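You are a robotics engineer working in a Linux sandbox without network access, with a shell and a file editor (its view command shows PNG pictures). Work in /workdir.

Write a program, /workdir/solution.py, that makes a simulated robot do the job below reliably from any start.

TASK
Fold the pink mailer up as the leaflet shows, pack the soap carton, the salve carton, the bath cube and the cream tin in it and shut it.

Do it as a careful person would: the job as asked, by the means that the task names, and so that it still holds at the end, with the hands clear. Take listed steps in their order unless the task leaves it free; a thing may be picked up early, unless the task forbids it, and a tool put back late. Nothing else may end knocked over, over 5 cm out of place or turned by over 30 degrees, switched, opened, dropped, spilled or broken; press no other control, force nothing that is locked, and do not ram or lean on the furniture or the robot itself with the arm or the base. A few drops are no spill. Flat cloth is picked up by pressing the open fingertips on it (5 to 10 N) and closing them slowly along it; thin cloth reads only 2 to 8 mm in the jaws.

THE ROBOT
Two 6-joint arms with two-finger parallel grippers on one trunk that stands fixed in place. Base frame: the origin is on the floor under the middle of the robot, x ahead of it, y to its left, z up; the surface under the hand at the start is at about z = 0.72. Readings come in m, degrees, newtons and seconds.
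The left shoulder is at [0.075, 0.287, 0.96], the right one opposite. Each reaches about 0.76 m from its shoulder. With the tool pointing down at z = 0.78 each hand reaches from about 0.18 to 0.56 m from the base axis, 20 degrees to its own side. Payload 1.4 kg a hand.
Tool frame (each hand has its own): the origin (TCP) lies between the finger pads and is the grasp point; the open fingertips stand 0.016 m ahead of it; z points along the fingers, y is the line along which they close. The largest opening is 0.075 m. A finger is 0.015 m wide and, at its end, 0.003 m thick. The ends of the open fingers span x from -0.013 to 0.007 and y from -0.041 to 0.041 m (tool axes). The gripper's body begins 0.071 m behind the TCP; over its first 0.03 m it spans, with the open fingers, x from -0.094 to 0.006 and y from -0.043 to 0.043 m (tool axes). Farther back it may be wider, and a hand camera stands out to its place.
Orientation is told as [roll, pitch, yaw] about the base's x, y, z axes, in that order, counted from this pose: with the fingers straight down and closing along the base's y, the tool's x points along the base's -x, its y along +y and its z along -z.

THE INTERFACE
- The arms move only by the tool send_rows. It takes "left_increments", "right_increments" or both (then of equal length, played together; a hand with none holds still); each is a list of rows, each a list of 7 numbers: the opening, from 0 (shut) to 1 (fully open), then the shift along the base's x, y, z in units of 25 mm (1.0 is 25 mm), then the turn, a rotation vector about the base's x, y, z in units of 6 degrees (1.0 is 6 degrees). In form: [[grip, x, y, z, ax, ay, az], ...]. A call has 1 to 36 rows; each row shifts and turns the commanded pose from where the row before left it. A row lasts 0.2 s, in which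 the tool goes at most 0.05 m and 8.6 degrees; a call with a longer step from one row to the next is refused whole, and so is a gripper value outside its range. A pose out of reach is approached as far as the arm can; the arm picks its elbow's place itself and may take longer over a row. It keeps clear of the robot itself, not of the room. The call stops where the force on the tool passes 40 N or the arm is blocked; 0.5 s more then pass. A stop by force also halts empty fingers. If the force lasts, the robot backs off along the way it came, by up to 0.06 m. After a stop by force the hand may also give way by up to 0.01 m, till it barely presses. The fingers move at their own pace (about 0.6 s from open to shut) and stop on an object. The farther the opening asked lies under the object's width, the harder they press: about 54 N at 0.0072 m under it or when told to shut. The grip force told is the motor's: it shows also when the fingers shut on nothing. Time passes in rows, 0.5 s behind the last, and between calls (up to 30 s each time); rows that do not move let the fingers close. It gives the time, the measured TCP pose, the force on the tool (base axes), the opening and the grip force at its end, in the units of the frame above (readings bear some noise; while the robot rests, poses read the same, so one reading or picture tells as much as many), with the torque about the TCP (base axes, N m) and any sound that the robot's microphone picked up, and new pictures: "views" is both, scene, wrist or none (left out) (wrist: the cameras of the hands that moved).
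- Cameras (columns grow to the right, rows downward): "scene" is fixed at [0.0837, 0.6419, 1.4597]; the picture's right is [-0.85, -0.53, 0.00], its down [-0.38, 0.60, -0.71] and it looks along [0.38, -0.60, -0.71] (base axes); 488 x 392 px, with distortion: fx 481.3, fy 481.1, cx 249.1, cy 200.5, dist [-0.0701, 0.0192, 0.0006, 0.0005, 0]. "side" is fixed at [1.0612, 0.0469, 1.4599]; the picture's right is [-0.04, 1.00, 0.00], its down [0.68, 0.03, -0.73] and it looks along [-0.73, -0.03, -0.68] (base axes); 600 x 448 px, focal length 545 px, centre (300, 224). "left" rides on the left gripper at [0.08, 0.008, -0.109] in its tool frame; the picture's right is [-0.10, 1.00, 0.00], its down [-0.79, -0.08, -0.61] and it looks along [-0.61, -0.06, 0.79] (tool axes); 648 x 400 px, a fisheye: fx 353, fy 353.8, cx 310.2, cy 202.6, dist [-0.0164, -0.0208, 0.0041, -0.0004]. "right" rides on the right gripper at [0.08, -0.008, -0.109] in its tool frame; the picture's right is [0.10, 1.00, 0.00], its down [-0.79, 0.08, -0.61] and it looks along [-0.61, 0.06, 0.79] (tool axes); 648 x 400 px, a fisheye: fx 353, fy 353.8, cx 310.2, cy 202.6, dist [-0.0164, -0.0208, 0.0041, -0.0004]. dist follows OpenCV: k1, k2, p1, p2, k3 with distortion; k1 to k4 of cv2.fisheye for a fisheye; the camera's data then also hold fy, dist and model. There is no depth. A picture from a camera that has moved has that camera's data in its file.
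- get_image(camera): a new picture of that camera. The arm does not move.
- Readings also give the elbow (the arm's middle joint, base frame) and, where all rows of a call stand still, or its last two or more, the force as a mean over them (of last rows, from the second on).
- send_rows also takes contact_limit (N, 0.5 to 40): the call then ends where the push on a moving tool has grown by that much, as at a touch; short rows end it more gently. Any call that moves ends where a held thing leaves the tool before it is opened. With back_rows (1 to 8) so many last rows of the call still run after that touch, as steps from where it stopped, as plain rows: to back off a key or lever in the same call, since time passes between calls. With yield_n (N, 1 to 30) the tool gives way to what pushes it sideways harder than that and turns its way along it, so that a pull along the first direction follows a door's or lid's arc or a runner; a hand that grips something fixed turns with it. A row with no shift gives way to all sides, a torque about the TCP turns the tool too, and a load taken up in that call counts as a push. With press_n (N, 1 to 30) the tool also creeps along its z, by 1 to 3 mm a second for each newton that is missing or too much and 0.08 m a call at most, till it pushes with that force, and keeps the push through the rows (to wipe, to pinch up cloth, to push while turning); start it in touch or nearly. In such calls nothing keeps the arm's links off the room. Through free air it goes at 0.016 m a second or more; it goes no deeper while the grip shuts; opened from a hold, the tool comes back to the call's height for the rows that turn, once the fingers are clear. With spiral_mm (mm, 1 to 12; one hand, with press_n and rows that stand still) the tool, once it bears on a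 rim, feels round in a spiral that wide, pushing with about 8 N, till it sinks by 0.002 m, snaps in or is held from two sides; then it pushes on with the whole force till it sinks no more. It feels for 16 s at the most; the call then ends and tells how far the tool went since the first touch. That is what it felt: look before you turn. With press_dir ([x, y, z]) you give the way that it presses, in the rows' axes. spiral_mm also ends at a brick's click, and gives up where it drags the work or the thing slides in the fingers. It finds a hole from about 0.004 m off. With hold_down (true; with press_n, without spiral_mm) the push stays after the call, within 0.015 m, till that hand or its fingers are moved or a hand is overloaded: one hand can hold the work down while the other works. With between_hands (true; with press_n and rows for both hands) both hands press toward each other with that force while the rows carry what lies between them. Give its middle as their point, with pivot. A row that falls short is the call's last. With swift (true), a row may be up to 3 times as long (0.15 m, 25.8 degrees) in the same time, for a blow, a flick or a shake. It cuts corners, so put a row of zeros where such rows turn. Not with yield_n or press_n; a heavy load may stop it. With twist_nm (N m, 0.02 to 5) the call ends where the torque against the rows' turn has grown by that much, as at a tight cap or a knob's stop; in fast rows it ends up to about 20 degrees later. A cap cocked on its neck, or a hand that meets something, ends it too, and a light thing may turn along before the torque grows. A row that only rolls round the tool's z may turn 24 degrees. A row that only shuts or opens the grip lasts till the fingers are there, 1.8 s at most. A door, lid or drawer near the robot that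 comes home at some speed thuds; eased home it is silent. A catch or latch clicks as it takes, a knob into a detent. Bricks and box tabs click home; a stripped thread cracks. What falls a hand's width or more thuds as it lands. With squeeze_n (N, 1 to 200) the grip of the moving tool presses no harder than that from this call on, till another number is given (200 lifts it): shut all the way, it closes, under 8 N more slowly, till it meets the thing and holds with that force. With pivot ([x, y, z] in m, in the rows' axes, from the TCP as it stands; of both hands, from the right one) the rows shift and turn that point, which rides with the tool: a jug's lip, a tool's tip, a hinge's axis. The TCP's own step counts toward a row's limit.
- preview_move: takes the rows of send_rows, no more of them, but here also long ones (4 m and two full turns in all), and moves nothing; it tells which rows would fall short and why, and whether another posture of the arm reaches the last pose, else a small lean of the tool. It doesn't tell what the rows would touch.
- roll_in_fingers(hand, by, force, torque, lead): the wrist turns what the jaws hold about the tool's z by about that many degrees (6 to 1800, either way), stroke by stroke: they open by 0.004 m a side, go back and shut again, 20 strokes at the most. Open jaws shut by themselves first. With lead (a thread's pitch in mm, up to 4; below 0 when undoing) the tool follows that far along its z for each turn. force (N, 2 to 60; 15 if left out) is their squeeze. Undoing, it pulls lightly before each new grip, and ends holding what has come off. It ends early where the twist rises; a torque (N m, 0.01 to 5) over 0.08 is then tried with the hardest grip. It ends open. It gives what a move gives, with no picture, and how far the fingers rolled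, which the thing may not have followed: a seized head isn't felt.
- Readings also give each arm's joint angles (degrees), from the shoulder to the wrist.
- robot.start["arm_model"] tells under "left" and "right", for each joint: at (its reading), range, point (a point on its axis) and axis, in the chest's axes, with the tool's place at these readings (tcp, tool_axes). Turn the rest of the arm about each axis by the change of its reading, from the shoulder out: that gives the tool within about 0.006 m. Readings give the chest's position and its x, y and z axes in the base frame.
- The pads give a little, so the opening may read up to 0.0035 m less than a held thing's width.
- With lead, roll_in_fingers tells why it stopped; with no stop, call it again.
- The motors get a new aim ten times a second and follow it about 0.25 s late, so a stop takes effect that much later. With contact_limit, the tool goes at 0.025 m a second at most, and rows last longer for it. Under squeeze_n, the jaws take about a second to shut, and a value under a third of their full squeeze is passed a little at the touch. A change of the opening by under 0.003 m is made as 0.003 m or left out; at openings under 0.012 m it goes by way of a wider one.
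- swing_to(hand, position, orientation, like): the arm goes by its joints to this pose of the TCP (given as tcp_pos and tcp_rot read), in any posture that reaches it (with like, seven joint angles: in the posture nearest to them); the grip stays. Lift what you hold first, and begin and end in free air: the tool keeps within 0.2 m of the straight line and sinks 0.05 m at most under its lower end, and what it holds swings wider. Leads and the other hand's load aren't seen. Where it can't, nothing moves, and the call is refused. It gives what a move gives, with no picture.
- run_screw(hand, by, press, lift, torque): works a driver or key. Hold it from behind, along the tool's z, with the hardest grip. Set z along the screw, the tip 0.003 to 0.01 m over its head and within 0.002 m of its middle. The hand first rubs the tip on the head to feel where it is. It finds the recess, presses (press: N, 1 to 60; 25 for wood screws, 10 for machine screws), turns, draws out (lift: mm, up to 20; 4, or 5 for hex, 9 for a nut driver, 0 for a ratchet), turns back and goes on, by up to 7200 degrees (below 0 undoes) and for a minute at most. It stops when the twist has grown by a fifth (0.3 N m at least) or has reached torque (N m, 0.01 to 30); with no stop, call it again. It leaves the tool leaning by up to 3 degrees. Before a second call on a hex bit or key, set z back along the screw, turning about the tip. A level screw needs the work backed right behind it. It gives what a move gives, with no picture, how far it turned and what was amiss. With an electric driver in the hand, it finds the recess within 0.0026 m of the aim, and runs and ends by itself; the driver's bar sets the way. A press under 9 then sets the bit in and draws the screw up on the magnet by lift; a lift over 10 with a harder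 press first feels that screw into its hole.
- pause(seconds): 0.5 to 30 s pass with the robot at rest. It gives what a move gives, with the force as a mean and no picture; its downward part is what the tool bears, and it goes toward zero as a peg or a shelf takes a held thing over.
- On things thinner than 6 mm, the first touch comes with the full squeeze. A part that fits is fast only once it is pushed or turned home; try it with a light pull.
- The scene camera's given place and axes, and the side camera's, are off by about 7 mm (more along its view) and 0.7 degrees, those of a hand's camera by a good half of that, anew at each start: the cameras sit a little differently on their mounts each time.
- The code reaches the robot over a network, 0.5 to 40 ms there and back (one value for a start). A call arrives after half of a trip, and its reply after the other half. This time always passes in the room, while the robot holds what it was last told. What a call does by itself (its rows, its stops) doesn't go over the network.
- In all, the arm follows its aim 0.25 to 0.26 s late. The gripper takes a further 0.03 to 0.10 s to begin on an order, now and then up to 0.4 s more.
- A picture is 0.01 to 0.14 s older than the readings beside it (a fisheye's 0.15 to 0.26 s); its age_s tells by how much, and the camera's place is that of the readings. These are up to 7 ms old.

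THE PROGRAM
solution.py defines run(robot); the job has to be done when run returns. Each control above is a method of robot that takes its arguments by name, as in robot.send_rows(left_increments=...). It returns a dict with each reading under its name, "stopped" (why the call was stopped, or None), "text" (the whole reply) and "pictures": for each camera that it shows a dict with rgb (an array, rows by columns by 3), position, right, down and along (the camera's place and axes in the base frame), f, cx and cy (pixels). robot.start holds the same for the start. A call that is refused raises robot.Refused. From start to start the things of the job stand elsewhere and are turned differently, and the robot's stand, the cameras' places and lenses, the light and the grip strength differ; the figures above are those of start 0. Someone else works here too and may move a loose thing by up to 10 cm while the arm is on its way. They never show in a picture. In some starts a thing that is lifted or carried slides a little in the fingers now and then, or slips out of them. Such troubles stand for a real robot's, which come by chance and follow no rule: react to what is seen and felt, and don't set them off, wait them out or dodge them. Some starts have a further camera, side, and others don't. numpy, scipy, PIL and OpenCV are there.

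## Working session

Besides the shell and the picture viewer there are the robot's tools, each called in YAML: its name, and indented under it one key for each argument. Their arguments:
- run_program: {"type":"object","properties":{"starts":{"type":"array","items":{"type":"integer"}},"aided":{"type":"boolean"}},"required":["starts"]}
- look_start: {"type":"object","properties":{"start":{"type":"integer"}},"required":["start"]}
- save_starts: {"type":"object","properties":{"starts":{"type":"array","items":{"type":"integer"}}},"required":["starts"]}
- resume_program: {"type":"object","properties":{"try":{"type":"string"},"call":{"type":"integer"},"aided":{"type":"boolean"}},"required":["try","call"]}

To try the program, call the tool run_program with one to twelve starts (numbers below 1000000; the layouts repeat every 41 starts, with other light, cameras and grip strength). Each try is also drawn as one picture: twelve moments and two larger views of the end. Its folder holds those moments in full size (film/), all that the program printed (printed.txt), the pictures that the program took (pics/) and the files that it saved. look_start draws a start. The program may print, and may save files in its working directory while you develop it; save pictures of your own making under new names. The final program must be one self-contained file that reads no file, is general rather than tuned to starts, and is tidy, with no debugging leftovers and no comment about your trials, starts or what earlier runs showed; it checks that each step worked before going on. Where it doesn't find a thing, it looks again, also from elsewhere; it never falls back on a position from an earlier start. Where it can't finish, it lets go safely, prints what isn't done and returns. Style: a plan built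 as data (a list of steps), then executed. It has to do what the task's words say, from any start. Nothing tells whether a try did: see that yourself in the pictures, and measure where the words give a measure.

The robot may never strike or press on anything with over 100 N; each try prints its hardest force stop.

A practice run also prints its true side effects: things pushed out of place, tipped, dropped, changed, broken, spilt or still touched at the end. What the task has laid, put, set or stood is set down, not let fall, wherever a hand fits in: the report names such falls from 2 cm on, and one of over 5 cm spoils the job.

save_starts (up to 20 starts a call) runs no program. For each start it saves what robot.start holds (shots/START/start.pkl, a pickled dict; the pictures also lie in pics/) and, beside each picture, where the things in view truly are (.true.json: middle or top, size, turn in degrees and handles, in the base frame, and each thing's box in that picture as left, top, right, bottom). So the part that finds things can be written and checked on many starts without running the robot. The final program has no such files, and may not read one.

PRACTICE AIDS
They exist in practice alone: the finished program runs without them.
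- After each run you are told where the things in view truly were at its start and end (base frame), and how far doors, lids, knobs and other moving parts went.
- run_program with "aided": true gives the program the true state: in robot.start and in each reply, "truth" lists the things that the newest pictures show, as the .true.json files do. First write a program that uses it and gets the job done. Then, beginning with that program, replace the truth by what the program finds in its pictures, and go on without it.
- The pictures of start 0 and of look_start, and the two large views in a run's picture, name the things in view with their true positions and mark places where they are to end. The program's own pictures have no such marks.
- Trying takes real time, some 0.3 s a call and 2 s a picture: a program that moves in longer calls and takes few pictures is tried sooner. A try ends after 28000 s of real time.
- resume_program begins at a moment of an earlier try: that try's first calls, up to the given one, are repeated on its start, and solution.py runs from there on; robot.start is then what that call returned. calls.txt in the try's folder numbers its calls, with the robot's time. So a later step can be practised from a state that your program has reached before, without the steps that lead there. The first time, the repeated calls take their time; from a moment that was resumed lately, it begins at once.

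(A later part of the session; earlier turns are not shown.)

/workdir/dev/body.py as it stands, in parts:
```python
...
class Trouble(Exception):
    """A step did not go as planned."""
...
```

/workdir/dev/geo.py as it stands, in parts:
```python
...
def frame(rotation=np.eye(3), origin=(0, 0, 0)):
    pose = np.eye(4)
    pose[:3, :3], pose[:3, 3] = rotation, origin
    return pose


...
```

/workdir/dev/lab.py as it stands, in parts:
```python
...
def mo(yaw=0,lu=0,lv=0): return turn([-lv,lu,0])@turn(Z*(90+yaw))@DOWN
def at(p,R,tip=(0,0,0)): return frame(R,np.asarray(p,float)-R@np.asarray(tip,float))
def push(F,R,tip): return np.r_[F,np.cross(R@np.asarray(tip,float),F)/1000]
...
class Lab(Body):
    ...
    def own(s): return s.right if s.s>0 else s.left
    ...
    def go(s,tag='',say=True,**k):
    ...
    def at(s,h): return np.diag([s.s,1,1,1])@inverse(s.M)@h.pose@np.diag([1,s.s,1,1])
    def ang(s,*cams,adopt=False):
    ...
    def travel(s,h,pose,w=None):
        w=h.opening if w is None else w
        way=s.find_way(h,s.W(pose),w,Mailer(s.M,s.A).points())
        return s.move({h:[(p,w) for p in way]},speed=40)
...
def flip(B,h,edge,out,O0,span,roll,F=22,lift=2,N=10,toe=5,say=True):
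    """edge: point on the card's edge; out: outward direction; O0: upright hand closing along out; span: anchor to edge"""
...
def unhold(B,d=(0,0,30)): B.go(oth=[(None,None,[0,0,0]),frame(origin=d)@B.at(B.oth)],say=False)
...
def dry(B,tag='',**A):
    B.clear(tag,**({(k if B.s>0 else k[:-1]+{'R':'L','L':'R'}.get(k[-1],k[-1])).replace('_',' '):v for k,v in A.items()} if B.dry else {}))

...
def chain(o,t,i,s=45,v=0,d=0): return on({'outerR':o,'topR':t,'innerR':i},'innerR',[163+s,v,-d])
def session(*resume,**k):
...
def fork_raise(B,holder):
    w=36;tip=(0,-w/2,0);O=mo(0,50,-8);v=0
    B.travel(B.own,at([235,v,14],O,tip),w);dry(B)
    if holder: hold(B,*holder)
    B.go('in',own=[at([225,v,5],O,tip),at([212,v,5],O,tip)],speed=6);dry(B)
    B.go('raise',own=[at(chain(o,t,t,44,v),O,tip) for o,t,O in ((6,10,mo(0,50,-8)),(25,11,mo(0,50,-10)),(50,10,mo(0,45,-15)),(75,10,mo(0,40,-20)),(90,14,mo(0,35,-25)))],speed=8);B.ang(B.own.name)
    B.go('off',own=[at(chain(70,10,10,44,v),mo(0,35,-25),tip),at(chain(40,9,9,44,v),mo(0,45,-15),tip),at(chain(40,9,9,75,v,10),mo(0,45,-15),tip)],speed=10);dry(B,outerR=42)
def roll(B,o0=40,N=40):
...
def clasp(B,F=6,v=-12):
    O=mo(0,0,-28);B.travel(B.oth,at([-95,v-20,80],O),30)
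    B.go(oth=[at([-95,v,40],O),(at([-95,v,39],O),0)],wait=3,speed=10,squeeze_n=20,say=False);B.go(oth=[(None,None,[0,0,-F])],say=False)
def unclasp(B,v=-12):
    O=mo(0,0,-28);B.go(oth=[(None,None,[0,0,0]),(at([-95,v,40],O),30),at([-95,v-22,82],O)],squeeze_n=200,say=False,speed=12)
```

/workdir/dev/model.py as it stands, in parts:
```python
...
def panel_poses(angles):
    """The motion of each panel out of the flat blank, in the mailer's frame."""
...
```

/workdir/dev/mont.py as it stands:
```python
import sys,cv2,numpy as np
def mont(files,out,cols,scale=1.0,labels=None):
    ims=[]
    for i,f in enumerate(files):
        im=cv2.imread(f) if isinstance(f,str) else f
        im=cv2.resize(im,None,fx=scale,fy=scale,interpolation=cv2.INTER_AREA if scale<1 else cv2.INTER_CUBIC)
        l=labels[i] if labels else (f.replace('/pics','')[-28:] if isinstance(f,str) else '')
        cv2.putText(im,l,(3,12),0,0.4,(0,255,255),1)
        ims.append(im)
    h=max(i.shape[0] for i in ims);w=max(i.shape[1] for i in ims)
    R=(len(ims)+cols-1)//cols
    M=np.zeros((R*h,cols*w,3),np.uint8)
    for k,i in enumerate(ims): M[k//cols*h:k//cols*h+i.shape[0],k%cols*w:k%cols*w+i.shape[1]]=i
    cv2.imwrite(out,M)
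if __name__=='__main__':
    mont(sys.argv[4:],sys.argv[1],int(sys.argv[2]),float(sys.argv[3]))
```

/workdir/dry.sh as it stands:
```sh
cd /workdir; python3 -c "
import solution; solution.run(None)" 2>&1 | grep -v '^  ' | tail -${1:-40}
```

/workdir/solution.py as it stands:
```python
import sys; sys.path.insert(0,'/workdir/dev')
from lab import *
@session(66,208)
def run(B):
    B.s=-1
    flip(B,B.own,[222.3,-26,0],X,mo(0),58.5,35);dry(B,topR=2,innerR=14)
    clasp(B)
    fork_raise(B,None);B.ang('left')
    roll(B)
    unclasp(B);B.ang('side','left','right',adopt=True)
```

View /tmp/m.png

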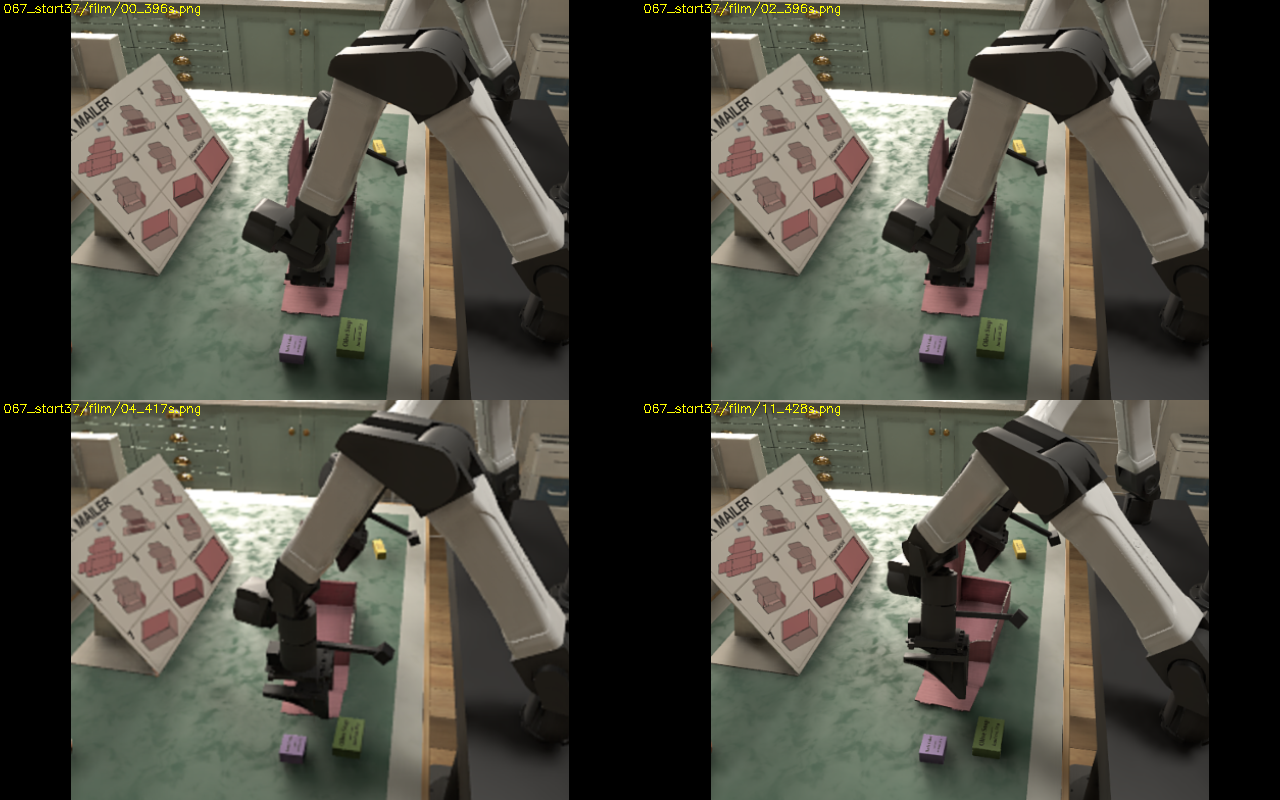

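```bash
cd /workdir; sed -i 's/flip(B,B.own,\[222.3,-26,0\],X,mo(0),58.5,35)/flip(B,B.own,[222.3,26,0],X,mo(0,0,-28),58.5,35)/' solution.py; sed -i 's/^    B.s=-1$/    B.s=-1;clasp(B)/; /^    clasp(B)$/d' solution.py; cat solution.py; ./dry.sh 13
```

```text
import sys; sys.path.insert(0,'/workdir/dev')
from lab import *
@session(66,208)
def run(B):
    B.s=-1;clasp(B)
    flip(B,B.own,[222.3,26,0],X,mo(0,0,-28),58.5,35);dry(B,topR=2,innerR=14)
    fork_raise(B,None);B.ang('left')
    roll(B)
    unclasp(B);B.ang('side','left','right',adopt=True)
 l m47 z66 bar61 wingL:1 | r m53 z58 bar61 front earR:-1 back earR:9 outerR:-1 topR:0 innerR:-1 | hands 160 lead [4, 32]
 l m37 z23 bar61  | r m53 z58 bar61 front earR:-1 back earR:9 outerR:-1 topR:0 innerR:-1 | hands 248 lead [3, 32]
 l m38 z14 bar61 innerL:4 | r m53 z58 bar61 front earR:-1 back earR:9 outerR:-1 topR:0 innerR:-1 | hands 228 lead [3, 32]
 l m44 z111 bar61  | r m53 z58 bar61 front earR:-1 back earR:9 outerR:-1 topR:0 innerR:-1 | hands 198 lead [6, 32]
 l m43 z39 bar61  | r m53 z58 bar61 front earR:-1 back earR:9 outerR:-1 topR:0 innerR:-1 | hands 216 lead [5, 32]
 l m52 z34 bar61 bottom:10 lid:5 front earL:4 back earL:4 outerL:8 topL:6 innerL:6 wingL:5 | r m53 z58 bar61 front earR:-1 back earR:9 outerR:-1 topR:0 innerR:-1 | hands 50 lead [7, 32]
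```

```bash
cd /workdir; sed -i 's/\[222.3,26,0\]/[222.3,-26,0]/' solution.py; ./dry.sh 13 | head -1
```

```text
 l m35 z66 bar37  | r m53 z58 bar61 front earR:-1 back earR:9 outerR:-1 topR:0 innerR:-1 | hands 160 lead [3, 32]
```

resume_program:
  try: "066_start37"
  call: 208
  aided: true

```text
start 37: the program ran to its end; ended at 425 s after 7 calls; force stops 0; side effects: parcel right side is still touched; parcel right inner is still touched; parcel left roll is still touched; parcel left inner is still touched; picture: runs/068_start37/film.png
truly, at the start (base frame, m): pink mailer middle [0.366, -0.018, 0.721], turned -85.0 degrees; soap carton middle [0.311, 0.261, 0.73], turned -88.0 degrees; pink mailer inside top [0.37, -0.017, 0.723], turned -85.0 degrees; salve carton middle [0.319, -0.34, 0.73], turned -75.0 degrees; bath cube middle [0.396, 0.298, 0.731], turned -88.0 degrees; cream tin middle [0.391, -0.326, 0.729], turned -92.0 degrees; pink mailer left outer wall middle [0.354, 0.109, 0.721], turned to -0.0 degrees (shut 90.0, open 0.0); pink mailer left wall top middle [0.351, 0.141, 0.721], turned to 0.0 degrees (shut 90.0, open 0.0); pink mailer left front ear middle [0.274, 0.092, 0.721], turned to -0.0 degrees (shut 90.0, open 0.0); pink mailer right inner wall middle [0.384, -0.209, 0.721], turned to 0.0 degrees (shut 90.0, open 0.0); pink mailer right wall top middle [0.381, -0.177, 0.721], turned to 0.0 degrees (shut 90.0, open 0.0); pink mailer left inner wall middle [0.348, 0.173, 0.721], turned to 0.0 degrees (shut 90.0, open 0.0); pink mailer right front ear middle [0.296, -0.144, 0.721], turned to -0.0 degrees (shut 90.0, open 0.0); pink mailer right outer wall middle [0.378, -0.145, 0.721], turned to -0.0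 degrees (shut 90.0, open 0.0); pink mailer left back ear middle [0.436, 0.108, 0.721], turned to 0.0 degrees (shut 90.0, open 0.0); pink mailer front wall middle [0.284, -0.026, 0.721], turned to 0.0 degrees (shut 90.0, open 0.0)
truly, at the end (base frame, m): pink mailer middle [0.399, 0.001, 0.722], turned -87.0 degrees; soap carton middle [0.311, 0.261, 0.73], turned -88.0 degrees; pink mailer inside top [0.403, 0.002, 0.723], turned -87.0 degrees; salve carton middle [0.319, -0.34, 0.73], turned -75.0 degrees; bath cube middle [0.396, 0.298, 0.731], turned -88.0 degrees; cream tin middle [0.391, -0.326, 0.729], turned -92.0 degrees; pink mailer right wall top middle [0.405, -0.094, 0.78], turned to 88.2 degrees (shut 90.0, open 0.0); pink mailer right front ear middle [0.374, -0.095, 0.75], turned to 89.5 degrees (shut 90.0, open 0.0); pink mailer right inner wall middle [0.405, -0.09, 0.751], turned to 92.3 degrees (shut 90.0, open 0.0); pink mailer right outer wall middle [0.405, -0.097, 0.751], turned to 89.6 degrees (shut 90.0, open 0.0); pink mailer left inner wall middle [0.388, 0.193, 0.721], turned to 0.1 degrees (shut 90.0, open 0.0); pink mailer left wall top middle [0.39, 0.161, 0.721], turned to -0.1 degrees (shut 90.0, open 0.0); pink mailer right back ear middle [0.435, -0.092, 0.749], turned to 89.5 degrees (shut 90.0, open 0.0); pink mailer left outer wall middle [0.392, 0.129, 0.721], turned to -0.0 degrees (shut 90.0, open 0.0); pink mailer left front ear middle [0.363, 0.098, 0.75], turned to 80.7 degrees (shut 90.0, open 0.0); pink mailer right lid wing middle [0.459, -0.104, 0.833], turned to -0.0 degrees (shut 90.0, open 0.0)
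truly, parts that move: pink mailer left outer wall turns from 90 (shut) to 0 (open) degrees: -0 at the start, -0 to 0.1 on the way, -0 at the end; pink mailer left wall top turns from 90 (shut) to 0 (open) degrees: 0 at the start, -0.1 to 0.3 on the way, -0.1 at the end; pink mailer left front ear turns from 90 (shut) to 0 (open) degrees: -0 at the start, -0 to 80.9 on the way, 80.7 at the end; pink mailer right inner wall turns from 90 (shut) to 0 (open) degrees: 0 at the start, 0 to 92.3 on the way, 92.3 at the end; pink mailer right wall top turns from 90 (shut) to 0 (open) degrees: 0 at the start, 0 to 88.2 on the way, 88.2 at the end; pink mailer left inner wall turns from 90 (shut) to 0 (open) degrees: 0 at the start, 0 to 0.1 on the way, 0.1 at the end; pink mailer right front ear turns from 90 (shut) to 0 (open) degrees: -0 at the start, -0 to 89.7 on the way, 89.5 at the end; pink mailer right outer wall turns from 90 (shut) to 0 (open) degrees: -0 at the start, -0 to 90.2 on the way, 89.6 at the end
213 set [157.1 -29.2   3.9] [228.2 -29.4   1.2] w 71.2 0.1 214 shut [164.  -28.6   3.8] [223.5 -29.3   1.5] w 59.5 6.8 TROUBLE a move was stopped: None
real 37 sim 424.7
TROUBLE 215 a move was stopped: None
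real 37 sim 424.7
```

```bash
cd /workdir; sed -i 's/\[222.3,-26,0\],X,mo(0,0,-28)/[222.3,26,0],X,mo(0,0,-24)/' solution.py; ./dry.sh 13 | head -1
```

```text
 l m51 z67 bar61 wingL:-0 | r m53 z58 bar61 front earR:-1 back earR:9 outerR:-1 topR:0 innerR:-1 | hands 160 lead [4, 32]
```

resume_program:
  try: "066_start37"
  call: 208
  aided: true

```text
start 37: the program ran to its end; ended at 473 s after 32 calls; force stops 0; side effects: none; picture: runs/069_start37/film.png
truly, at the start (base frame, m): pink mailer middle [0.366, -0.018, 0.721], turned -85.0 degrees; soap carton middle [0.311, 0.261, 0.73], turned -88.0 degrees; pink mailer inside top [0.37, -0.017, 0.723], turned -85.0 degrees; salve carton middle [0.319, -0.34, 0.73], turned -75.0 degrees; bath cube middle [0.396, 0.298, 0.731], turned -88.0 degrees; cream tin middle [0.391, -0.326, 0.729], turned -92.0 degrees; pink mailer left outer wall middle [0.354, 0.109, 0.721], turned to -0.0 degrees (shut 90.0, open 0.0); pink mailer left wall top middle [0.351, 0.141, 0.721], turned to 0.0 degrees (shut 90.0, open 0.0); pink mailer left front ear middle [0.274, 0.092, 0.721], turned to -0.0 degrees (shut 90.0, open 0.0); pink mailer right inner wall middle [0.384, -0.209, 0.721], turned to 0.0 degrees (shut 90.0, open 0.0); pink mailer right wall top middle [0.381, -0.177, 0.721], turned to 0.0 degrees (shut 90.0, open 0.0); pink mailer left inner wall middle [0.348, 0.173, 0.721], turned to 0.0 degrees (shut 90.0, open 0.0); pink mailer right front ear middle [0.296, -0.144, 0.721], turned to -0.0 degrees (shut 90.0, open 0.0); pink mailer right outer wall middle [0.378, -0.145, 0.721], turned to -0.0 degrees (shut 90.0, open 0.0); pink mailer left back ear middle [0.436, 0.108, 0.721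], turned to 0.0 degrees (shut 90.0, open 0.0); pink mailer front wall middle [0.284, -0.026, 0.721], turned to 0.0 degrees (shut 90.0, open 0.0)
truly, at the end (base frame, m): pink mailer middle [0.404, -0.006, 0.721], turned -88.0 degrees; soap carton middle [0.311, 0.261, 0.73], turned -88.0 degrees; pink mailer inside top [0.408, -0.006, 0.723], turned -88.0 degrees; salve carton middle [0.319, -0.34, 0.73], turned -75.0 degrees; bath cube middle [0.396, 0.298, 0.731], turned -88.0 degrees; cream tin middle [0.391, -0.326, 0.729], turned -92.0 degrees; pink mailer right wall top middle [0.408, -0.101, 0.78], turned to 86.8 degrees (shut 90.0, open 0.0); pink mailer right front ear middle [0.377, -0.102, 0.75], turned to 89.5 degrees (shut 90.0, open 0.0); pink mailer left front ear middle [0.369, 0.093, 0.75], turned to 77.4 degrees (shut 90.0, open 0.0); pink mailer right inner wall middle [0.408, -0.097, 0.751], turned to 92.4 degrees (shut 90.0, open 0.0); pink mailer right outer wall middle [0.408, -0.104, 0.751], turned to 89.5 degrees (shut 90.0, open 0.0); pink mailer left lid wing middle [0.451, 0.104, 0.832], turned to 1.4 degrees (shut 90.0, open 0.0); pink mailer right lid wing middle [0.461, -0.112, 0.833], turned to -1.3 degrees (shut 90.0, open 0.0); pink mailer left back ear middle [0.431, 0.094, 0.749], turned to 81.3 degrees (shut 90.0, open 0.0); pink mailer left outer wall middle [0.399, 0.122, 0.722], turned to 0.2 degrees (shut 90.0, open 0.0); pink mailer front wall middle [0.35, -0.008, 0.75], turned to 89.0 degrees (shut 90.0, open 0.0)
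truly, parts that move: pink mailer left outer wall turns from 90 (shut) to 0 (open) degrees: -0 at the start, -11.2 to 0.2 on the way, 0.2 at the end; pink mailer left wall top turns from 90 (shut) to 0 (open) degrees: 0 at the start, -0.3 to 3.1 on the way, -0.1 at the end; pink mailer left front ear turns from 90 (shut) to 0 (open) degrees: -0 at the start, -0 to 87.8 on the way, 77.4 at the end; pink mailer right inner wall turns from 90 (shut) to 0 (open) degrees: 0 at the start, 0 to 92.9 on the way, 92.4 at the end; pink mailer right wall top turns from 90 (shut) to 0 (open) degrees: 0 at the start, 0 to 88.1 on the way, 86.8 at the end; pink mailer left inner wall turns from 90 (shut) to 0 (open) degrees: 0 at the start, 0 to 5.4 on the way, 0 at the end; pink mailer right front ear turns from 90 (shut) to 0 (open) degrees: -0 at the start, -0 to 90 on the way, 89.5 at the end; pink mailer right outer wall turns from 90 (shut) to 0 (open) degrees: -0 at the start, -0 to 90.4 on the way, 89.5 at the end
213 set [158.1  23.3   3.1] [229.3  23.3   0.4] w 71.2 0.1 214 shut [163.6  23.3   2.8] [223.1  23.2   0.5] w 59.5 6.2 215 load [168.2  15.4  -4.5] [227.7  15.1  -5.7] w 59.5 6.2 216 grip [168.2  15.5  -4.6] [227.7  15.1  -5.7] w 59.5 6.2   !! 217 the left forearm leant on something, up to 21 N 
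217 top [160.4  48.9   2. ] [205.6  43.   23.4] w 50.4 0.0     218 at [20.6 10.9] -5 z0.726 t3 {'innerL': 5.4, 'topL': 3.1, 'outerL': -11.2}
  !! 219 the left forearm leant on something, up to 19 N 
221 in l [199.4  -1.5  17.9] off [-1.  -0.5 -0.8] w 35.5
222 raise l [ 62.3  -4.6 111.7] off [-0.1 -2.3 -3.6] w 35.5
    223 at [14.1  2.3] 0 z0.721 t0 {'wingL': 1.5, 'lid': 1.5}
224 off l [182.5  -3.  112. ] off [-1.3 -1.3 -1.8] w 35.5
    225 at [14.1  2.3] 0 z0.721 t0 {'innerL': 0.0, 'topL': -0.3}
227 roll l [105.1  -4.6  17.9] off [ 7.2 -4.6 -5.4] w 39.5
    228 at [13.1  2.3] 0 z0.721 t0 {'front earL': 75.1, 'outerL': 0.2}
229 shut l [91.8  1.5 15.6] off [-4.2  1.5 -1.4] w 2.3
    230 at [4.1 1.8] 0 z0.722 t0 {'front earL': 87.8, 'back earL': 87.8}
231 open l [93.8  0.2 16.1] off [-2.2  0.2 -0.4] w 24.1
    232 at [4.1 1.8] 0 z0.721 t0 {'front earL': 80.8, 'back earL': 81.3}
234 press l [131.5 -60.4  18. ] off [ 37.  -50.4 -44. ] w 0.0
    236 at [4.1 1.8] 0 z0.721 t0 {'front earL': 77.4}
    240 at [6.2 3.7] -1 z0.721 t0 {}
real 166 sim 472.9
```

```bash
cd /workdir; cat >> dev/lab.py <<'E'
def gather(B,F=13):
    O=mo(-90,44,0);tip=(-22,0,-18);f=push([0,0,-F],O,tip);B.s*=-1
    B.travel(B.own,at([99,0,78],O,tip),74)
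    B.go('on',own=[at([99,0,60],O,tip),(None,None,f)],speed=6,wait=1,say=False)
    B.go('gather',own=[(at([98,0,56],O,tip),48,f),(at([97,0,49],O,tip),22,f)],speed=1.2,wait=1);B.ang(B.own.name);B.s*=-1
    B.A.update(front=89,back=90)
def ungather(B):
    B.s*=-1;B.go(own=[(None,None,[0,0,0]),frame(origin=[10,0,35])@B.at(B.own)],say=False);B.s*=-1
E
cat > solution.py <<'E'
import sys; sys.path.insert(0,'/workdir/dev')
from lab import *
@session(61,135)
def run(B):
    for B.s in (-1,1):
        flip(B,B.own,[222.3,-26,0],X,mo(0),58.5,35,say=False);B.ang(B.own.name,adopt=True);dry(B,topR=2,innerR=14)
    fork_raise(B,([-55,0,3],mo(-30,-22,-15),10));B.ang('right');unhold(B,(0,0,70))
    gather(B);roll(B,36);ungather(B)
    B.s=-1;B.ang('right',adopt=True);clasp(B)
    fork_raise(B,None);B.ang('left');roll(B)
    unclasp(B);B.ang('side','left','right',adopt=True)
E
./dry.sh 23 | cut -c1-150
```

```text
 l m50 z73 bar61  | r m59 z54 bar61 wingR:6 | hands 188 lead [3, 7]
 l m50 z73 bar61  | r m48 z73 bar61  | hands 262 lead [3, 4]
 l m50 z73 bar61  | r m37 z23 bar61  | hands 349 lead [3, 3]
 l m60 z21 bar61 bottom:-1 lid:-0 front earL:8 back earL:8 wingL:-1 | r m37 z14 bar61 innerR:4 | hands 192 lead [56, 5]
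 l m60 z21 bar61 bottom:-1 lid:-0 front earL:8 back earL:8 wingL:-1 | r m42 z111 bar61  | hands 158 lead [56, 7]
 l m7 z35 bar61 front earL:3 back earL:4 wingL:0 | r m44 z33 bar61  | hands 252 lead [64, 7]
 l m7 z35 bar61 front earL:3 back earL:4 wingL:0 | r m53 z34 bar61 bottom:11 lid:4 front earR:3 back earR:4 outerR:8 topR:6 innerR:6 wingR:4 | hands 1
 l m37 z23 bar61  | r m54 z58 bar61 lid:12 front earR:-1 back earR:11 outerR:-1 topR:0 innerR:-1 wingR:12 | hands 248 lead [3, 32]
 l m38 z14 bar61 innerL:4 | r m54 z58 bar61 lid:12 front earR:-1 back earR:11 outerR:-1 topR:0 innerR:-1 wingR:12 | hands 228 lead [3, 32]
 l m44 z111 bar61  | r m54 z58 bar61 lid:12 front earR:-1 back earR:11 outerR:-1 topR:0 innerR:-1 wingR:12 | hands 198 lead [6, 32]
 l m43 z39 bar61  | r m54 z58 bar61 lid:12 front earR:-1 back earR:11 outerR:-1 topR:0 innerR:-1 wingR:12 | hands 216 lead [5, 32]
 l m52 z34 bar61 bottom:10 lid:4 front earL:4 back earL:4 outerL:8 topL:6 innerL:6 wingL:4 | r m54 z58 bar61 lid:12 front earR:-1 back earR:11 outerR:
```

```bash
cd /workdir; sed -i 's/mo(-30,-22,-15)/mo(-20,-15,-24)/' solution.py; ./dry.sh 23 | cut -c1-150 | sed -n 4,5p
```

```text
 l m56 z21 bar61 bottom:-0 front earL:0 wingL:8 | r m37 z14 bar61 innerR:4 | hands 190 lead [61, 5]
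 l m56 z21 bar61 bottom:-0 front earL:0 wingL:8 | r m42 z111 bar61  | hands 157 lead [61, 7]
```

resume_program:
  try: "061_start37"
  call: 135
  aided: true

```text
start 37: the program ran to its end; ended at 446 s after 66 calls; force stops 0; side effects: parcel left inner is still touched; picture: runs/070_start37/film.png
truly, at the start (base frame, m): pink mailer middle [0.366, -0.018, 0.721], turned -85.0 degrees; soap carton middle [0.311, 0.261, 0.73], turned -88.0 degrees; pink mailer inside top [0.37, -0.017, 0.723], turned -85.0 degrees; salve carton middle [0.319, -0.34, 0.73], turned -75.0 degrees; bath cube middle [0.396, 0.298, 0.731], turned -88.0 degrees; cream tin middle [0.391, -0.326, 0.729], turned -92.0 degrees; pink mailer left outer wall middle [0.354, 0.109, 0.721], turned to -0.0 degrees (shut 90.0, open 0.0); pink mailer left wall top middle [0.351, 0.141, 0.721], turned to 0.0 degrees (shut 90.0, open 0.0); pink mailer left front ear middle [0.274, 0.092, 0.721], turned to -0.0 degrees (shut 90.0, open 0.0); pink mailer right inner wall middle [0.384, -0.209, 0.721], turned to 0.0 degrees (shut 90.0, open 0.0); pink mailer right wall top middle [0.381, -0.177, 0.721], turned to 0.0 degrees (shut 90.0, open 0.0); pink mailer left inner wall middle [0.348, 0.173, 0.721], turned to 0.0 degrees (shut 90.0, open 0.0); pink mailer right front ear middle [0.296, -0.144, 0.721], turned to -0.0 degrees (shut 90.0, open 0.0); pink mailer right outer wall middle [0.378, -0.145, 0.721], turned to -0.0 degrees (shut 90.0, open 0.0); pink mailer left back ear middle [0.436, 0.108, 0.721], turned to 0.0 degrees (shut 90.0, open 0.0); pink mailer front wall middle [0.284, -0.026, 0.721], turned to 0.0 degrees (shut 90.0, open 0.0)
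truly, at the end (base frame, m): pink mailer middle [0.414, -0.017, 0.727], turned -89.0 degrees; soap carton middle [0.311, 0.261, 0.73], turned -88.0 degrees; pink mailer inside top [0.418, -0.017, 0.728], turned -89.0 degrees; salve carton middle [0.319, -0.34, 0.73], turned -75.0 degrees; bath cube middle [0.396, 0.298, 0.731], turned -88.0 degrees; cream tin middle [0.391, -0.326, 0.729], turned -92.0 degrees; pink mailer left front ear middle [0.371, 0.079, 0.767], turned to 80.8 degrees (shut 90.0, open 0.0); pink mailer left inner wall middle [0.414, 0.099, 0.822], turned to 1.4 degrees (shut 90.0, open 0.0); pink mailer left wall top middle [0.413, 0.1, 0.79], turned to 19.7 degrees (shut 90.0, open 0.0); pink mailer right front ear middle [0.374, -0.118, 0.757], turned to 80.1 degrees (shut 90.0, open 0.0); pink mailer right inner wall middle [0.417, -0.132, 0.789], turned to 42.5 degrees (shut 90.0, open 0.0); pink mailer left outer wall middle [0.413, 0.091, 0.759], turned to 67.7 degrees (shut 90.0, open 0.0); pink mailer right wall top middle [0.417, -0.155, 0.768], turned to 50.7 degrees (shut 90.0, open 0.0); pink mailer front wall middle [0.35, -0.02, 0.754], turned to 68.1 degrees (shut 90.0, open 0.0); pink mailer right outer wall middle [0.416, -0.135, 0.743], turned to 49.7 degrees (shut 90.0, open 0.0); pink mailer left back ear middle [0.448, 0.079, 0.762], turned to 84.3 degrees (shut 90.0, open 0.0)
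truly, parts that move: pink mailer left outer wall turns from 90 (shut) to 0 (open) degrees: -0 at the start, -0.1 to 90.4 on the way, 67.7 at the end; pink mailer left wall top turns from 90 (shut) to 0 (open) degrees: 0 at the start, -0.6 to 24 on the way, 19.7 at the end; pink mailer left front ear turns from 90 (shut) to 0 (open) degrees: -0 at the start, -1.2 to 156.7 on the way, 80.8 at the end; pink mailer right inner wall turns from 90 (shut) to 0 (open) degrees: 0 at the start, 0 to 80.7 on the way, 42.5 at the end; pink mailer right wall top turns from 90 (shut) to 0 (open) degrees: 0 at the start, -0.5 to 98.1 on the way, 50.7 at the end; pink mailer left inner wall turns from 90 (shut) to 0 (open) degrees: 0 at the start, -14.4 to 40.1 on the way, 1.4 at the end; pink mailer right front ear turns from 90 (shut) to 0 (open) degrees: -0 at the start, -0 to 130.7 on the way, 80.1 at the end; pink mailer right outer wall turns from 90 (shut) to 0 (open) degrees: -0 at the start, -0.1 to 90.3 on the way, 49.7 at the end
36.4
    157 at [0. 0.] 0 z0.721 t0 {'innerR': 26.6, 'topR': 8.0, 'back': 68.8, 'outerR': 86.2, 'front earR': 87.6}
158 off r [184.4  -2.  114.1] off [ 0.7 -0.2  0.3] w 36.4
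    159 at [0. 0.] 0 z0.721 t0 {'innerR': 16.4, 'topR': 1.4, 'outerR': 40.5}
163 gather l [72.4 -1.9 46.2] off [ 3.7 -1.9 -5.1] w 20.5
    164 at [ 1.  -0.1] 0 z0.721 t0 {'front': 90.0, 'back': 87.1}
166 roll r [92.4  4.  28.9] off [-5.5  4.   5.6] w 39.8
    167 at [ 1.  -0.1] 0 z0.721 t0 {'outerR': 88.7, 'innerR': 50.6, 'topR': 98.1, 'front earR': 89.4, 'back earR': 89.3}
168 shut r [90.9  4.4 23.6] off [-5.1  4.4  6.6] w 19.8
    169 at [ 1.  -0.1] 0 z0.721 t0 {'innerR': 78.8, 'outerR': 90.3, 'topR': 84.9}
170 open r [90.3  4.3 24. ] off [-5.7  4.3  7.5] w 24.2
    171 at [0. 0.] 0 z0.721 t0 {'innerR': 80.7, 'outerR': 88.6, 'topR': 81.0}
173 press r [ 98.5 -17.1  61.5] off [ 4.  -7.1 -0.5] w 0.0
    175 at [ 4.6 -6.3] -4 z0.721 t0 {'innerR': 42.9, 'back earL': 75.8, 'front earL': 76.0, 'topR': 51.4, 'front earR': 87.6, 'outerR': 50.6, 'back earR': 85.1}
    177 at [ 4.6 -6.3] -4 z0.721 t0 {'front earR': 80.1, 'back earR': 81.1}
182 in l [204.4  -3.   16.6] off [ 4.  -2.  -2.2] w 35.6
183 raise l [ 67.5  -0.4 113.1] off [ 5.1  1.9 -2.2] w 35.6
    184 at [-14.  25.] 6 z0.721 t0 {'innerL': 27.2, 'topR': 67.7, 'front earR': 129.1, 'outerR': 69.7, 'topL': 9.1, 'back earR': 85.6, 'front earL': 90.1, 'outerL': 90.4, 'front': 75.2}
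185 off l [183.7  -2.3 112.8] off [-0.  -0.5 -1. ] w 35.5
    186 at [-14.  25.] 6 z0.721 t0 {'innerL': 15.8, 'topL': 1.4}
188 roll l [133.   -2.8  27.3] off [35.1 -2.8  3.9] w 40.6
    189 at [-14.  25.] 6 z0.721 t0 {'front earL': 73.2, 'topL': 24.0, 'outerL': 46.8, 'innerL': 39.9, 'back earL': 81.3}
190 shut l [113.1  10.8  43.4] off [17.1 10.8 26.4] w 13.4
    191 at [-13.  30.] 3 z0.721 t0 {'topL': 15.1, 'front earL': 85.4, 'outerL': 81.2, 'innerL': 12.2, 'front earR': 113.0, 'outerR': 64.4, 'back earL': 87.5}
192 open l [101.9  12.3  45.4] off [ 5.9 12.3 28.9] w 24.4
    193 at [-13.  31.] 3 z0.721 t0 {'topL': 7.1, 'front earL': 88.1, 'outerL': 87.0, 'innerL': 5.6}
195 press l [108.4 -18.4  65.6] off [13.9 -8.4  3.6] w 2.1
    197 at [-14.  31.] 4 z0.726 t3 {'front earR': 122.6, 'innerL': -7.7, 'topL': 13.9, 'outerR': 68.5, 'outerL': 84.0, 'back earR': 92.9}
    201 at [12. 21.] 1 z0.727 t3 {'front earL': 80.8, 'innerL': 1.4, 'topL': 19.7, 'front earR': 80.1, 'outerL': 67.7, 'topR': 50.7, 'front': 68.1, 'outerR': 49.7, 'back earL': 84.3}
real 261 sim 446.2
```

```bash
cd /workdir; cat >> dev/lab.py <<'E'
def roll(B,o0=40,N=200):
    w=60;v=-18;lv=-22;tip=lambda w:(0,w/2,0)
    B.travel(B.own,at(chain(o0,1,16,42,v,16),mo(0,42,-20),tip(w)),w);dry(B)
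    path=[]
    for o,t,i,lu,w,d,f in ((o0+2,1,17,42,60,3,0),(68,8,22,35,60,3,0),(80,20,35,25,60,2,0),(80,40,48,18,60,1,1),(80,55,60,12,60,0,1.5),(82,68,72,6,54,0,1.5)):
        P=panel_poses({'outerR':o,'topR':t,'innerR':i})['innerR']
        path.append((at(chain(o,t,i,42,v,d),mo(0,lu,lv),tip(w)),w,P[:3,2]*f))
        if B.dry: B.go(own=path[-1:]);dry(B,t,outerR=o,topR=t,innerR=i)
    B.go('roll',own=path[-1 if B.dry else 0:]+[(at([93,v,14],mo(0,0,lv)),44,[1.5,0,-2]),(at([89,v,7],mo(0,0,lv)),36,[1.5,0,-2.5])],speed=7,wait=1);B.ang(B.own.name);dry(B,outerR=90,topR=95,innerR=60)
    B.go('shut',own=[(at([92,v,7],mo(0,0,lv)),18,[0,0,-1]),(at([95,v,7.5],mo(0,3,lv)),0,[0,0,0])],wait=3,speed=1.5,squeeze_n=N);B.ang(B.own.name)
    for k in range(3):
        if B.own.width<11.5: break
        B.go('wiggle',own=[at([95,v,7.5],mo(0,a,lv)) for a in (8,-4,8,0)],wait=1,speed=3);B.ang(B.own.name)
    if B.own.width>11.5: raise Trouble('not shut')
    B.go('open',own=[(at([95,v,7],mo(0,0,lv)),12),(at([95,v,7.5],mo(0,0,lv)),24)],wait=2,squeeze_n=200);B.ang(B.own.name);dry(B,outerR=90,topR=90,innerR=90)
    O=mo(0,0,lv);B.go(own=[at([96,v-12,75],O),(at([95,v,75],O),0)],speed=12,say=False)
    B.go('press',own=[at([94,v,62],O),(None,None,[0,0,-16])],wait=2,speed=5)
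    B.go(own=[(None,None,[0,0,0]),at([96,v-10,85],O)],say=False);B.ang(B.own.name)
E
cat > solution.py <<'E'
import sys; sys.path.insert(0,'/workdir/dev')
from lab import *
@session(70,164)
def run(B):
    B.s=1;B.A.update(front=89,back=90)
    roll(B,36);ungather(B)
    B.s=-1;B.ang('right',adopt=True);clasp(B)
    fork_raise(B,None);B.ang('left');roll(B)
    unclasp(B);B.ang('side','left','right',adopt=True)
E
./dry.sh 40 | cut -d'|' -f2 | head -9
```

```text
 r m43 z33 bar61  
 r m44 z44 bar61 innerR:-0 
 r m46 z82 bar61 innerR:0 
 r m48 z87 bar61 tuck:10 innerR:-1 
 r m51 z74 bar61 lid:11 tuck:7 outerR:12 topR:12 innerR:-1 
 r m53 z60 bar61 lid:7 tuck:10 innerR:-1 wingR:5 
 r m55 z49 bar61 lid:7 innerR:-1 wingR:7 
 r m58 z27 bar61 bottom:2 front:3 lid:8 tuck:5 front earR:8 back earR:6 outerR:5 topR:6 innerR:-1 wingR:8 
 r m57 z28 bar61 bottom:2 front:3 lid:8 tuck:5 front earR:8 back earR:6 outerR:7 topR:6 innerR:7 wingR:8 
```

resume_program:
  try: "070_start37"
  call: 164
  aided: true

```text
start 37: the program ran to its end; ended at 452 s after 33 calls; force stops 0; side effects: parcel left front ear is still touched; parcel right side is still touched; parcel right inner is still touched; parcel left side is still touched; parcel left roll is still touched; picture: runs/071_start37/film.png
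truly, at the start (base frame, m): pink mailer middle [0.366, -0.018, 0.721], turned -85.0 degrees; soap carton middle [0.311, 0.261, 0.73], turned -88.0 degrees; pink mailer inside top [0.37, -0.017, 0.723], turned -85.0 degrees; salve carton middle [0.319, -0.34, 0.73], turned -75.0 degrees; bath cube middle [0.396, 0.298, 0.731], turned -88.0 degrees; cream tin middle [0.391, -0.326, 0.729], turned -92.0 degrees; pink mailer left outer wall middle [0.354, 0.109, 0.721], turned to -0.0 degrees (shut 90.0, open 0.0); pink mailer left wall top middle [0.351, 0.141, 0.721], turned to 0.0 degrees (shut 90.0, open 0.0); pink mailer left front ear middle [0.274, 0.092, 0.721], turned to -0.0 degrees (shut 90.0, open 0.0); pink mailer right inner wall middle [0.384, -0.209, 0.721], turned to 0.0 degrees (shut 90.0, open 0.0); pink mailer right wall top middle [0.381, -0.177, 0.721], turned to 0.0 degrees (shut 90.0, open 0.0); pink mailer left inner wall middle [0.348, 0.173, 0.721], turned to 0.0 degrees (shut 90.0, open 0.0); pink mailer right front ear middle [0.296, -0.144, 0.721], turned to -0.0 degrees (shut 90.0, open 0.0); pink mailer right outer wall middle [0.378, -0.145, 0.721], turned to -0.0 degrees (shut 90.0, open 0.0); pink mailer left back ear middle [0.436, 0.108, 0.721], turned to 0.0 degrees (shut 90.0, open 0.0); pink mailer front wall middle [0.284, -0.026, 0.721], turned to 0.0 degrees (shut 90.0, open 0.0)
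truly, at the end (base frame, m): pink mailer middle [0.398, -0.002, 0.721], turned -86.0 degrees; soap carton middle [0.311, 0.261, 0.73], turned -88.0 degrees; pink mailer inside top [0.402, -0.002, 0.723], turned -86.0 degrees; salve carton middle [0.319, -0.34, 0.73], turned -75.0 degrees; bath cube middle [0.396, 0.298, 0.731], turned -88.0 degrees; cream tin middle [0.391, -0.326, 0.729], turned -92.0 degrees; pink mailer right wall top middle [0.405, -0.097, 0.781], turned to 59.0 degrees (shut 90.0, open 0.0); pink mailer right front ear middle [0.37, -0.1, 0.753], turned to 90.0 degrees (shut 90.0, open 0.0); pink mailer left front ear middle [0.354, 0.095, 0.753], turned to 76.1 degrees (shut 90.0, open 0.0); pink mailer right inner wall middle [0.405, -0.094, 0.754], turned to 120.2 degrees (shut 90.0, open 0.0); pink mailer left wall top middle [0.387, 0.135, 0.767], turned to 57.5 degrees (shut 90.0, open 0.0); pink mailer right outer wall middle [0.406, -0.1, 0.751], turned to 90.4 degrees (shut 90.0, open 0.0); pink mailer left outer wall middle [0.389, 0.116, 0.743], turned to 46.1 degrees (shut 90.0, open 0.0); pink mailer left inner wall middle [0.388, 0.123, 0.796], turned to 9.0 degrees (shut 90.0, open 0.0); pink mailer right back ear middle [0.439, -0.094, 0.751], turned to 89.9 degrees (shut 90.0, open 0.0); pink mailer left back ear middle [0.424, 0.099, 0.751], turned to 81.3 degrees (shut 90.0, open 0.0)
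truly, parts that move: pink mailer left outer wall turns from 90 (shut) to 0 (open) degrees: -0 at the start, -0.1 to 86.9 on the way, 46.1 at the end; pink mailer left wall top turns from 90 (shut) to 0 (open) degrees: 0 at the start, -0.6 to 58.7 on the way, 57.5 at the end; pink mailer left front ear turns from 90 (shut) to 0 (open) degrees: -0 at the start, -0 to 88.9 on the way, 76.1 at the end; pink mailer right inner wall turns from 90 (shut) to 0 (open) degrees: 0 at the start, 0 to 120.2 on the way, 120.2 at the end; pink mailer right wall top turns from 90 (shut) to 0 (open) degrees: 0 at the start, -0.5 to 97.9 on the way, 59 at the end; pink mailer left inner wall turns from 90 (shut) to 0 (open) degrees: 0 at the start, 0 to 37.7 on the way, 9 at the end; pink mailer right front ear turns from 90 (shut) to 0 (open) degrees: -0 at the start, -0 to 90 on the way, 90 at the end; pink mailer right outer wall turns from 90 (shut) to 0 (open) degrees: -0 at the start, -0.1 to 90.4 on the way, 90.4 at the end
166 roll r [ 91.1 -18.5   7.2] off [ 2.1 -0.5  0.2] w 36.1
    167 at [ 1.  -0.1] 0 z0.721 t0 {'front earR': 89.4, 'innerR': 62.3, 'outerR': 89.0, 'topR': 97.9, 'back earR': 89.4}
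168 shut r [ 96.7 -17.7   7.6] off [1.7 0.3 0.1] w 8.8
    169 at [ 1.  -0.1] 0 z0.721 t0 {'innerR': 111.6, 'topR': 68.5}
170 open r [ 94.1 -15.1  12.3] off [-0.9  2.9  4.8] w 23.9
    171 at [ 1.  -0.1] 0 z0.721 t0 {'innerR': 108.7}
173 press r [ 94.3 -20.3  63.7] off [ 0.3 -2.3  1.7] w 0.0
    175 at [ 1.  -0.1] 0 z0.721 t0 {}
    177 at [1.1 0.9] 0 z0.721 t0 {}
182 in l [200.1  -1.1  18.6] off [-0.3 -0.1 -0.1] w 35.5
183 raise l [ 62.8  -1.6 114.3] off [ 0.3  0.7 -1.1] w 35.5
    184 at [ 0.9 -2.1] 1 z0.721 t0 {'topR': 72.4, 'innerL': 27.1, 'topL': 8.6, 'outerL': 86.9, 'front earL': 88.9}
185 off l [183.9  -2.4 112.7] off [ 0.2 -0.7 -1.1] w 35.5
    186 at [ 0.9 -2.1] 1 z0.721 t0 {'innerL': 15.8, 'topL': 1.4, 'front': 82.4}
188 roll l [119.2 -21.2  25. ] off [30.2 -3.2 18. ] w 41.1
    189 at [ 0.9 -2.1] 1 z0.721 t0 {'front earL': 76.7, 'topL': 58.5, 'outerL': 43.3, 'innerL': 8.6}
190 shut l [120.8 -19.5  24.8] off [25.8 -1.5 17.3] w 41.1
    191 at [ 0.9 -2.1] 1 z0.721 t0 {'topR': 69.6, 'innerR': 110.5, 'outerL': 41.4}
192 wiggle l [118.7 -20.8  25.8] off [23.7 -2.8 18.3] w 39.3
    193 at [ 0.9 -2.1] 1 z0.721 t0 {'topR': 60.6, 'innerR': 119.0, 'outerL': 44.2}
194 wiggle l [118.3 -20.7  25.9] off [23.3 -2.7 18.4] w 38.5
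    195 at [ 0.9 -2.1] 1 z0.721 t0 {}
196 wiggle l [117.9 -20.6  26.2] off [22.9 -2.6 18.7] w 38.1
    197 at [ 0.9 -2.1] 0 z0.721 t0 {}
TROUBLE 197 not shut
real 154 sim 452.1
```

```bash
cd /workdir; ls runs/071_start37/pics/*.png | xargs -n1 basename | tr '\n' ' '; P=runs/071_start37/pics; python3 dev/mont.py /tmp/m.png 2 1 $(ls $P/*_right.png | sed -n '3p;4p') $(ls $P/*_left.png | tail -7 | sed -n '2p;3p')
```

```text
215_left.png 219_right.png 221_right.png 223_right.png 227_right.png 229_right.png 237_left.png 239_left.png 243_left.png 245_left.png 247_left.png 249_left.png 251_left.png 
```

View /tmp/m.png

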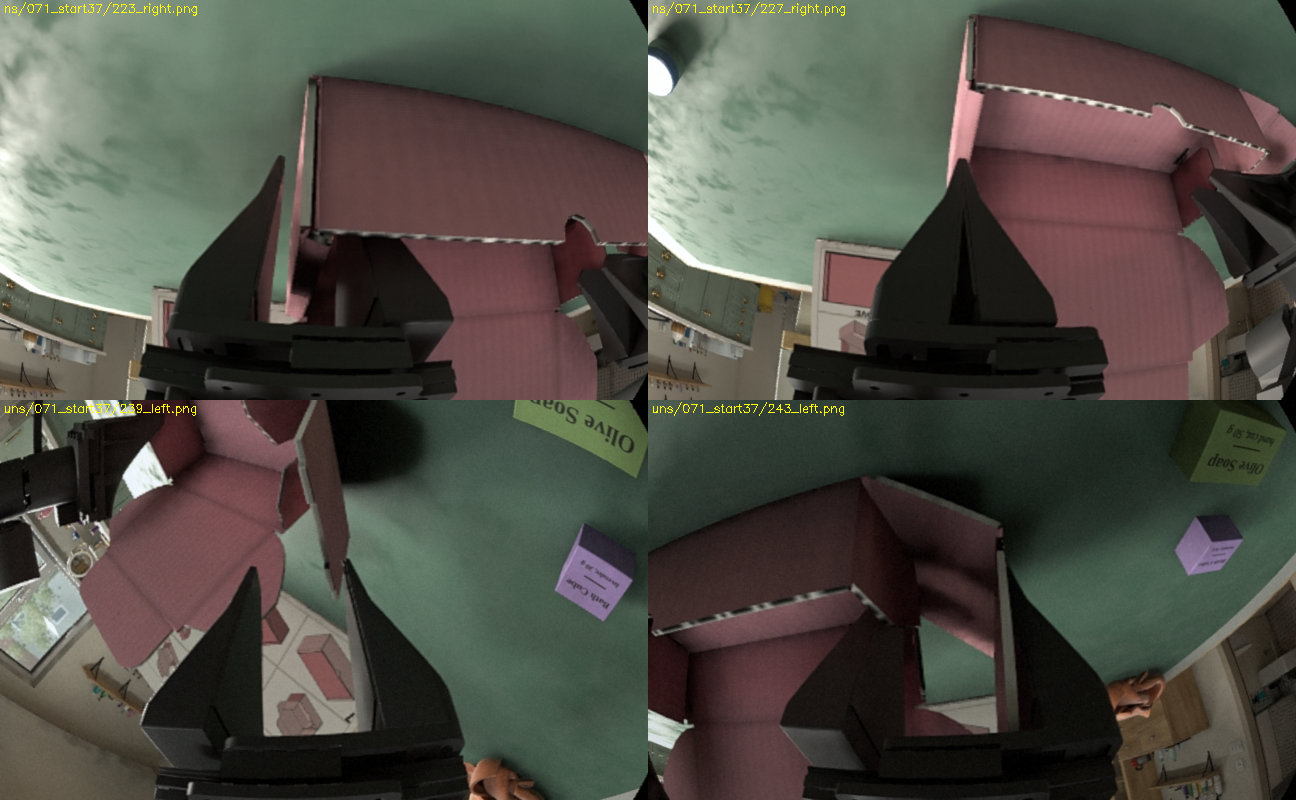

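```bash
cd /workdir; cat > solution.py <<'E'
import sys; sys.path.insert(0,'/workdir/dev')
from lab import *
@session(71,169)
def run(B):
    B.s=1;v=-18;O=mo(0,0,-22)
    for f in (2,8,14,20):
        r=B.go(f'f{f}',own=[(at([95.5,v,7.5-f/10],O),0,[0,0,-f])],wait=2,squeeze_n=7);B.ang('right');print(r['right_grasp_force'])
    B.go('open',own=[(at([95,v,6],O),0,[0,0,0]),(at([95,v,6.5],O),12),(at([95,v,7.5],O),24)],wait=2,squeeze_n=200);B.ang('right')
E
./dry.sh 40 | cut -d'|' -f2 | head -9
```

```text
0
0
0
0
```

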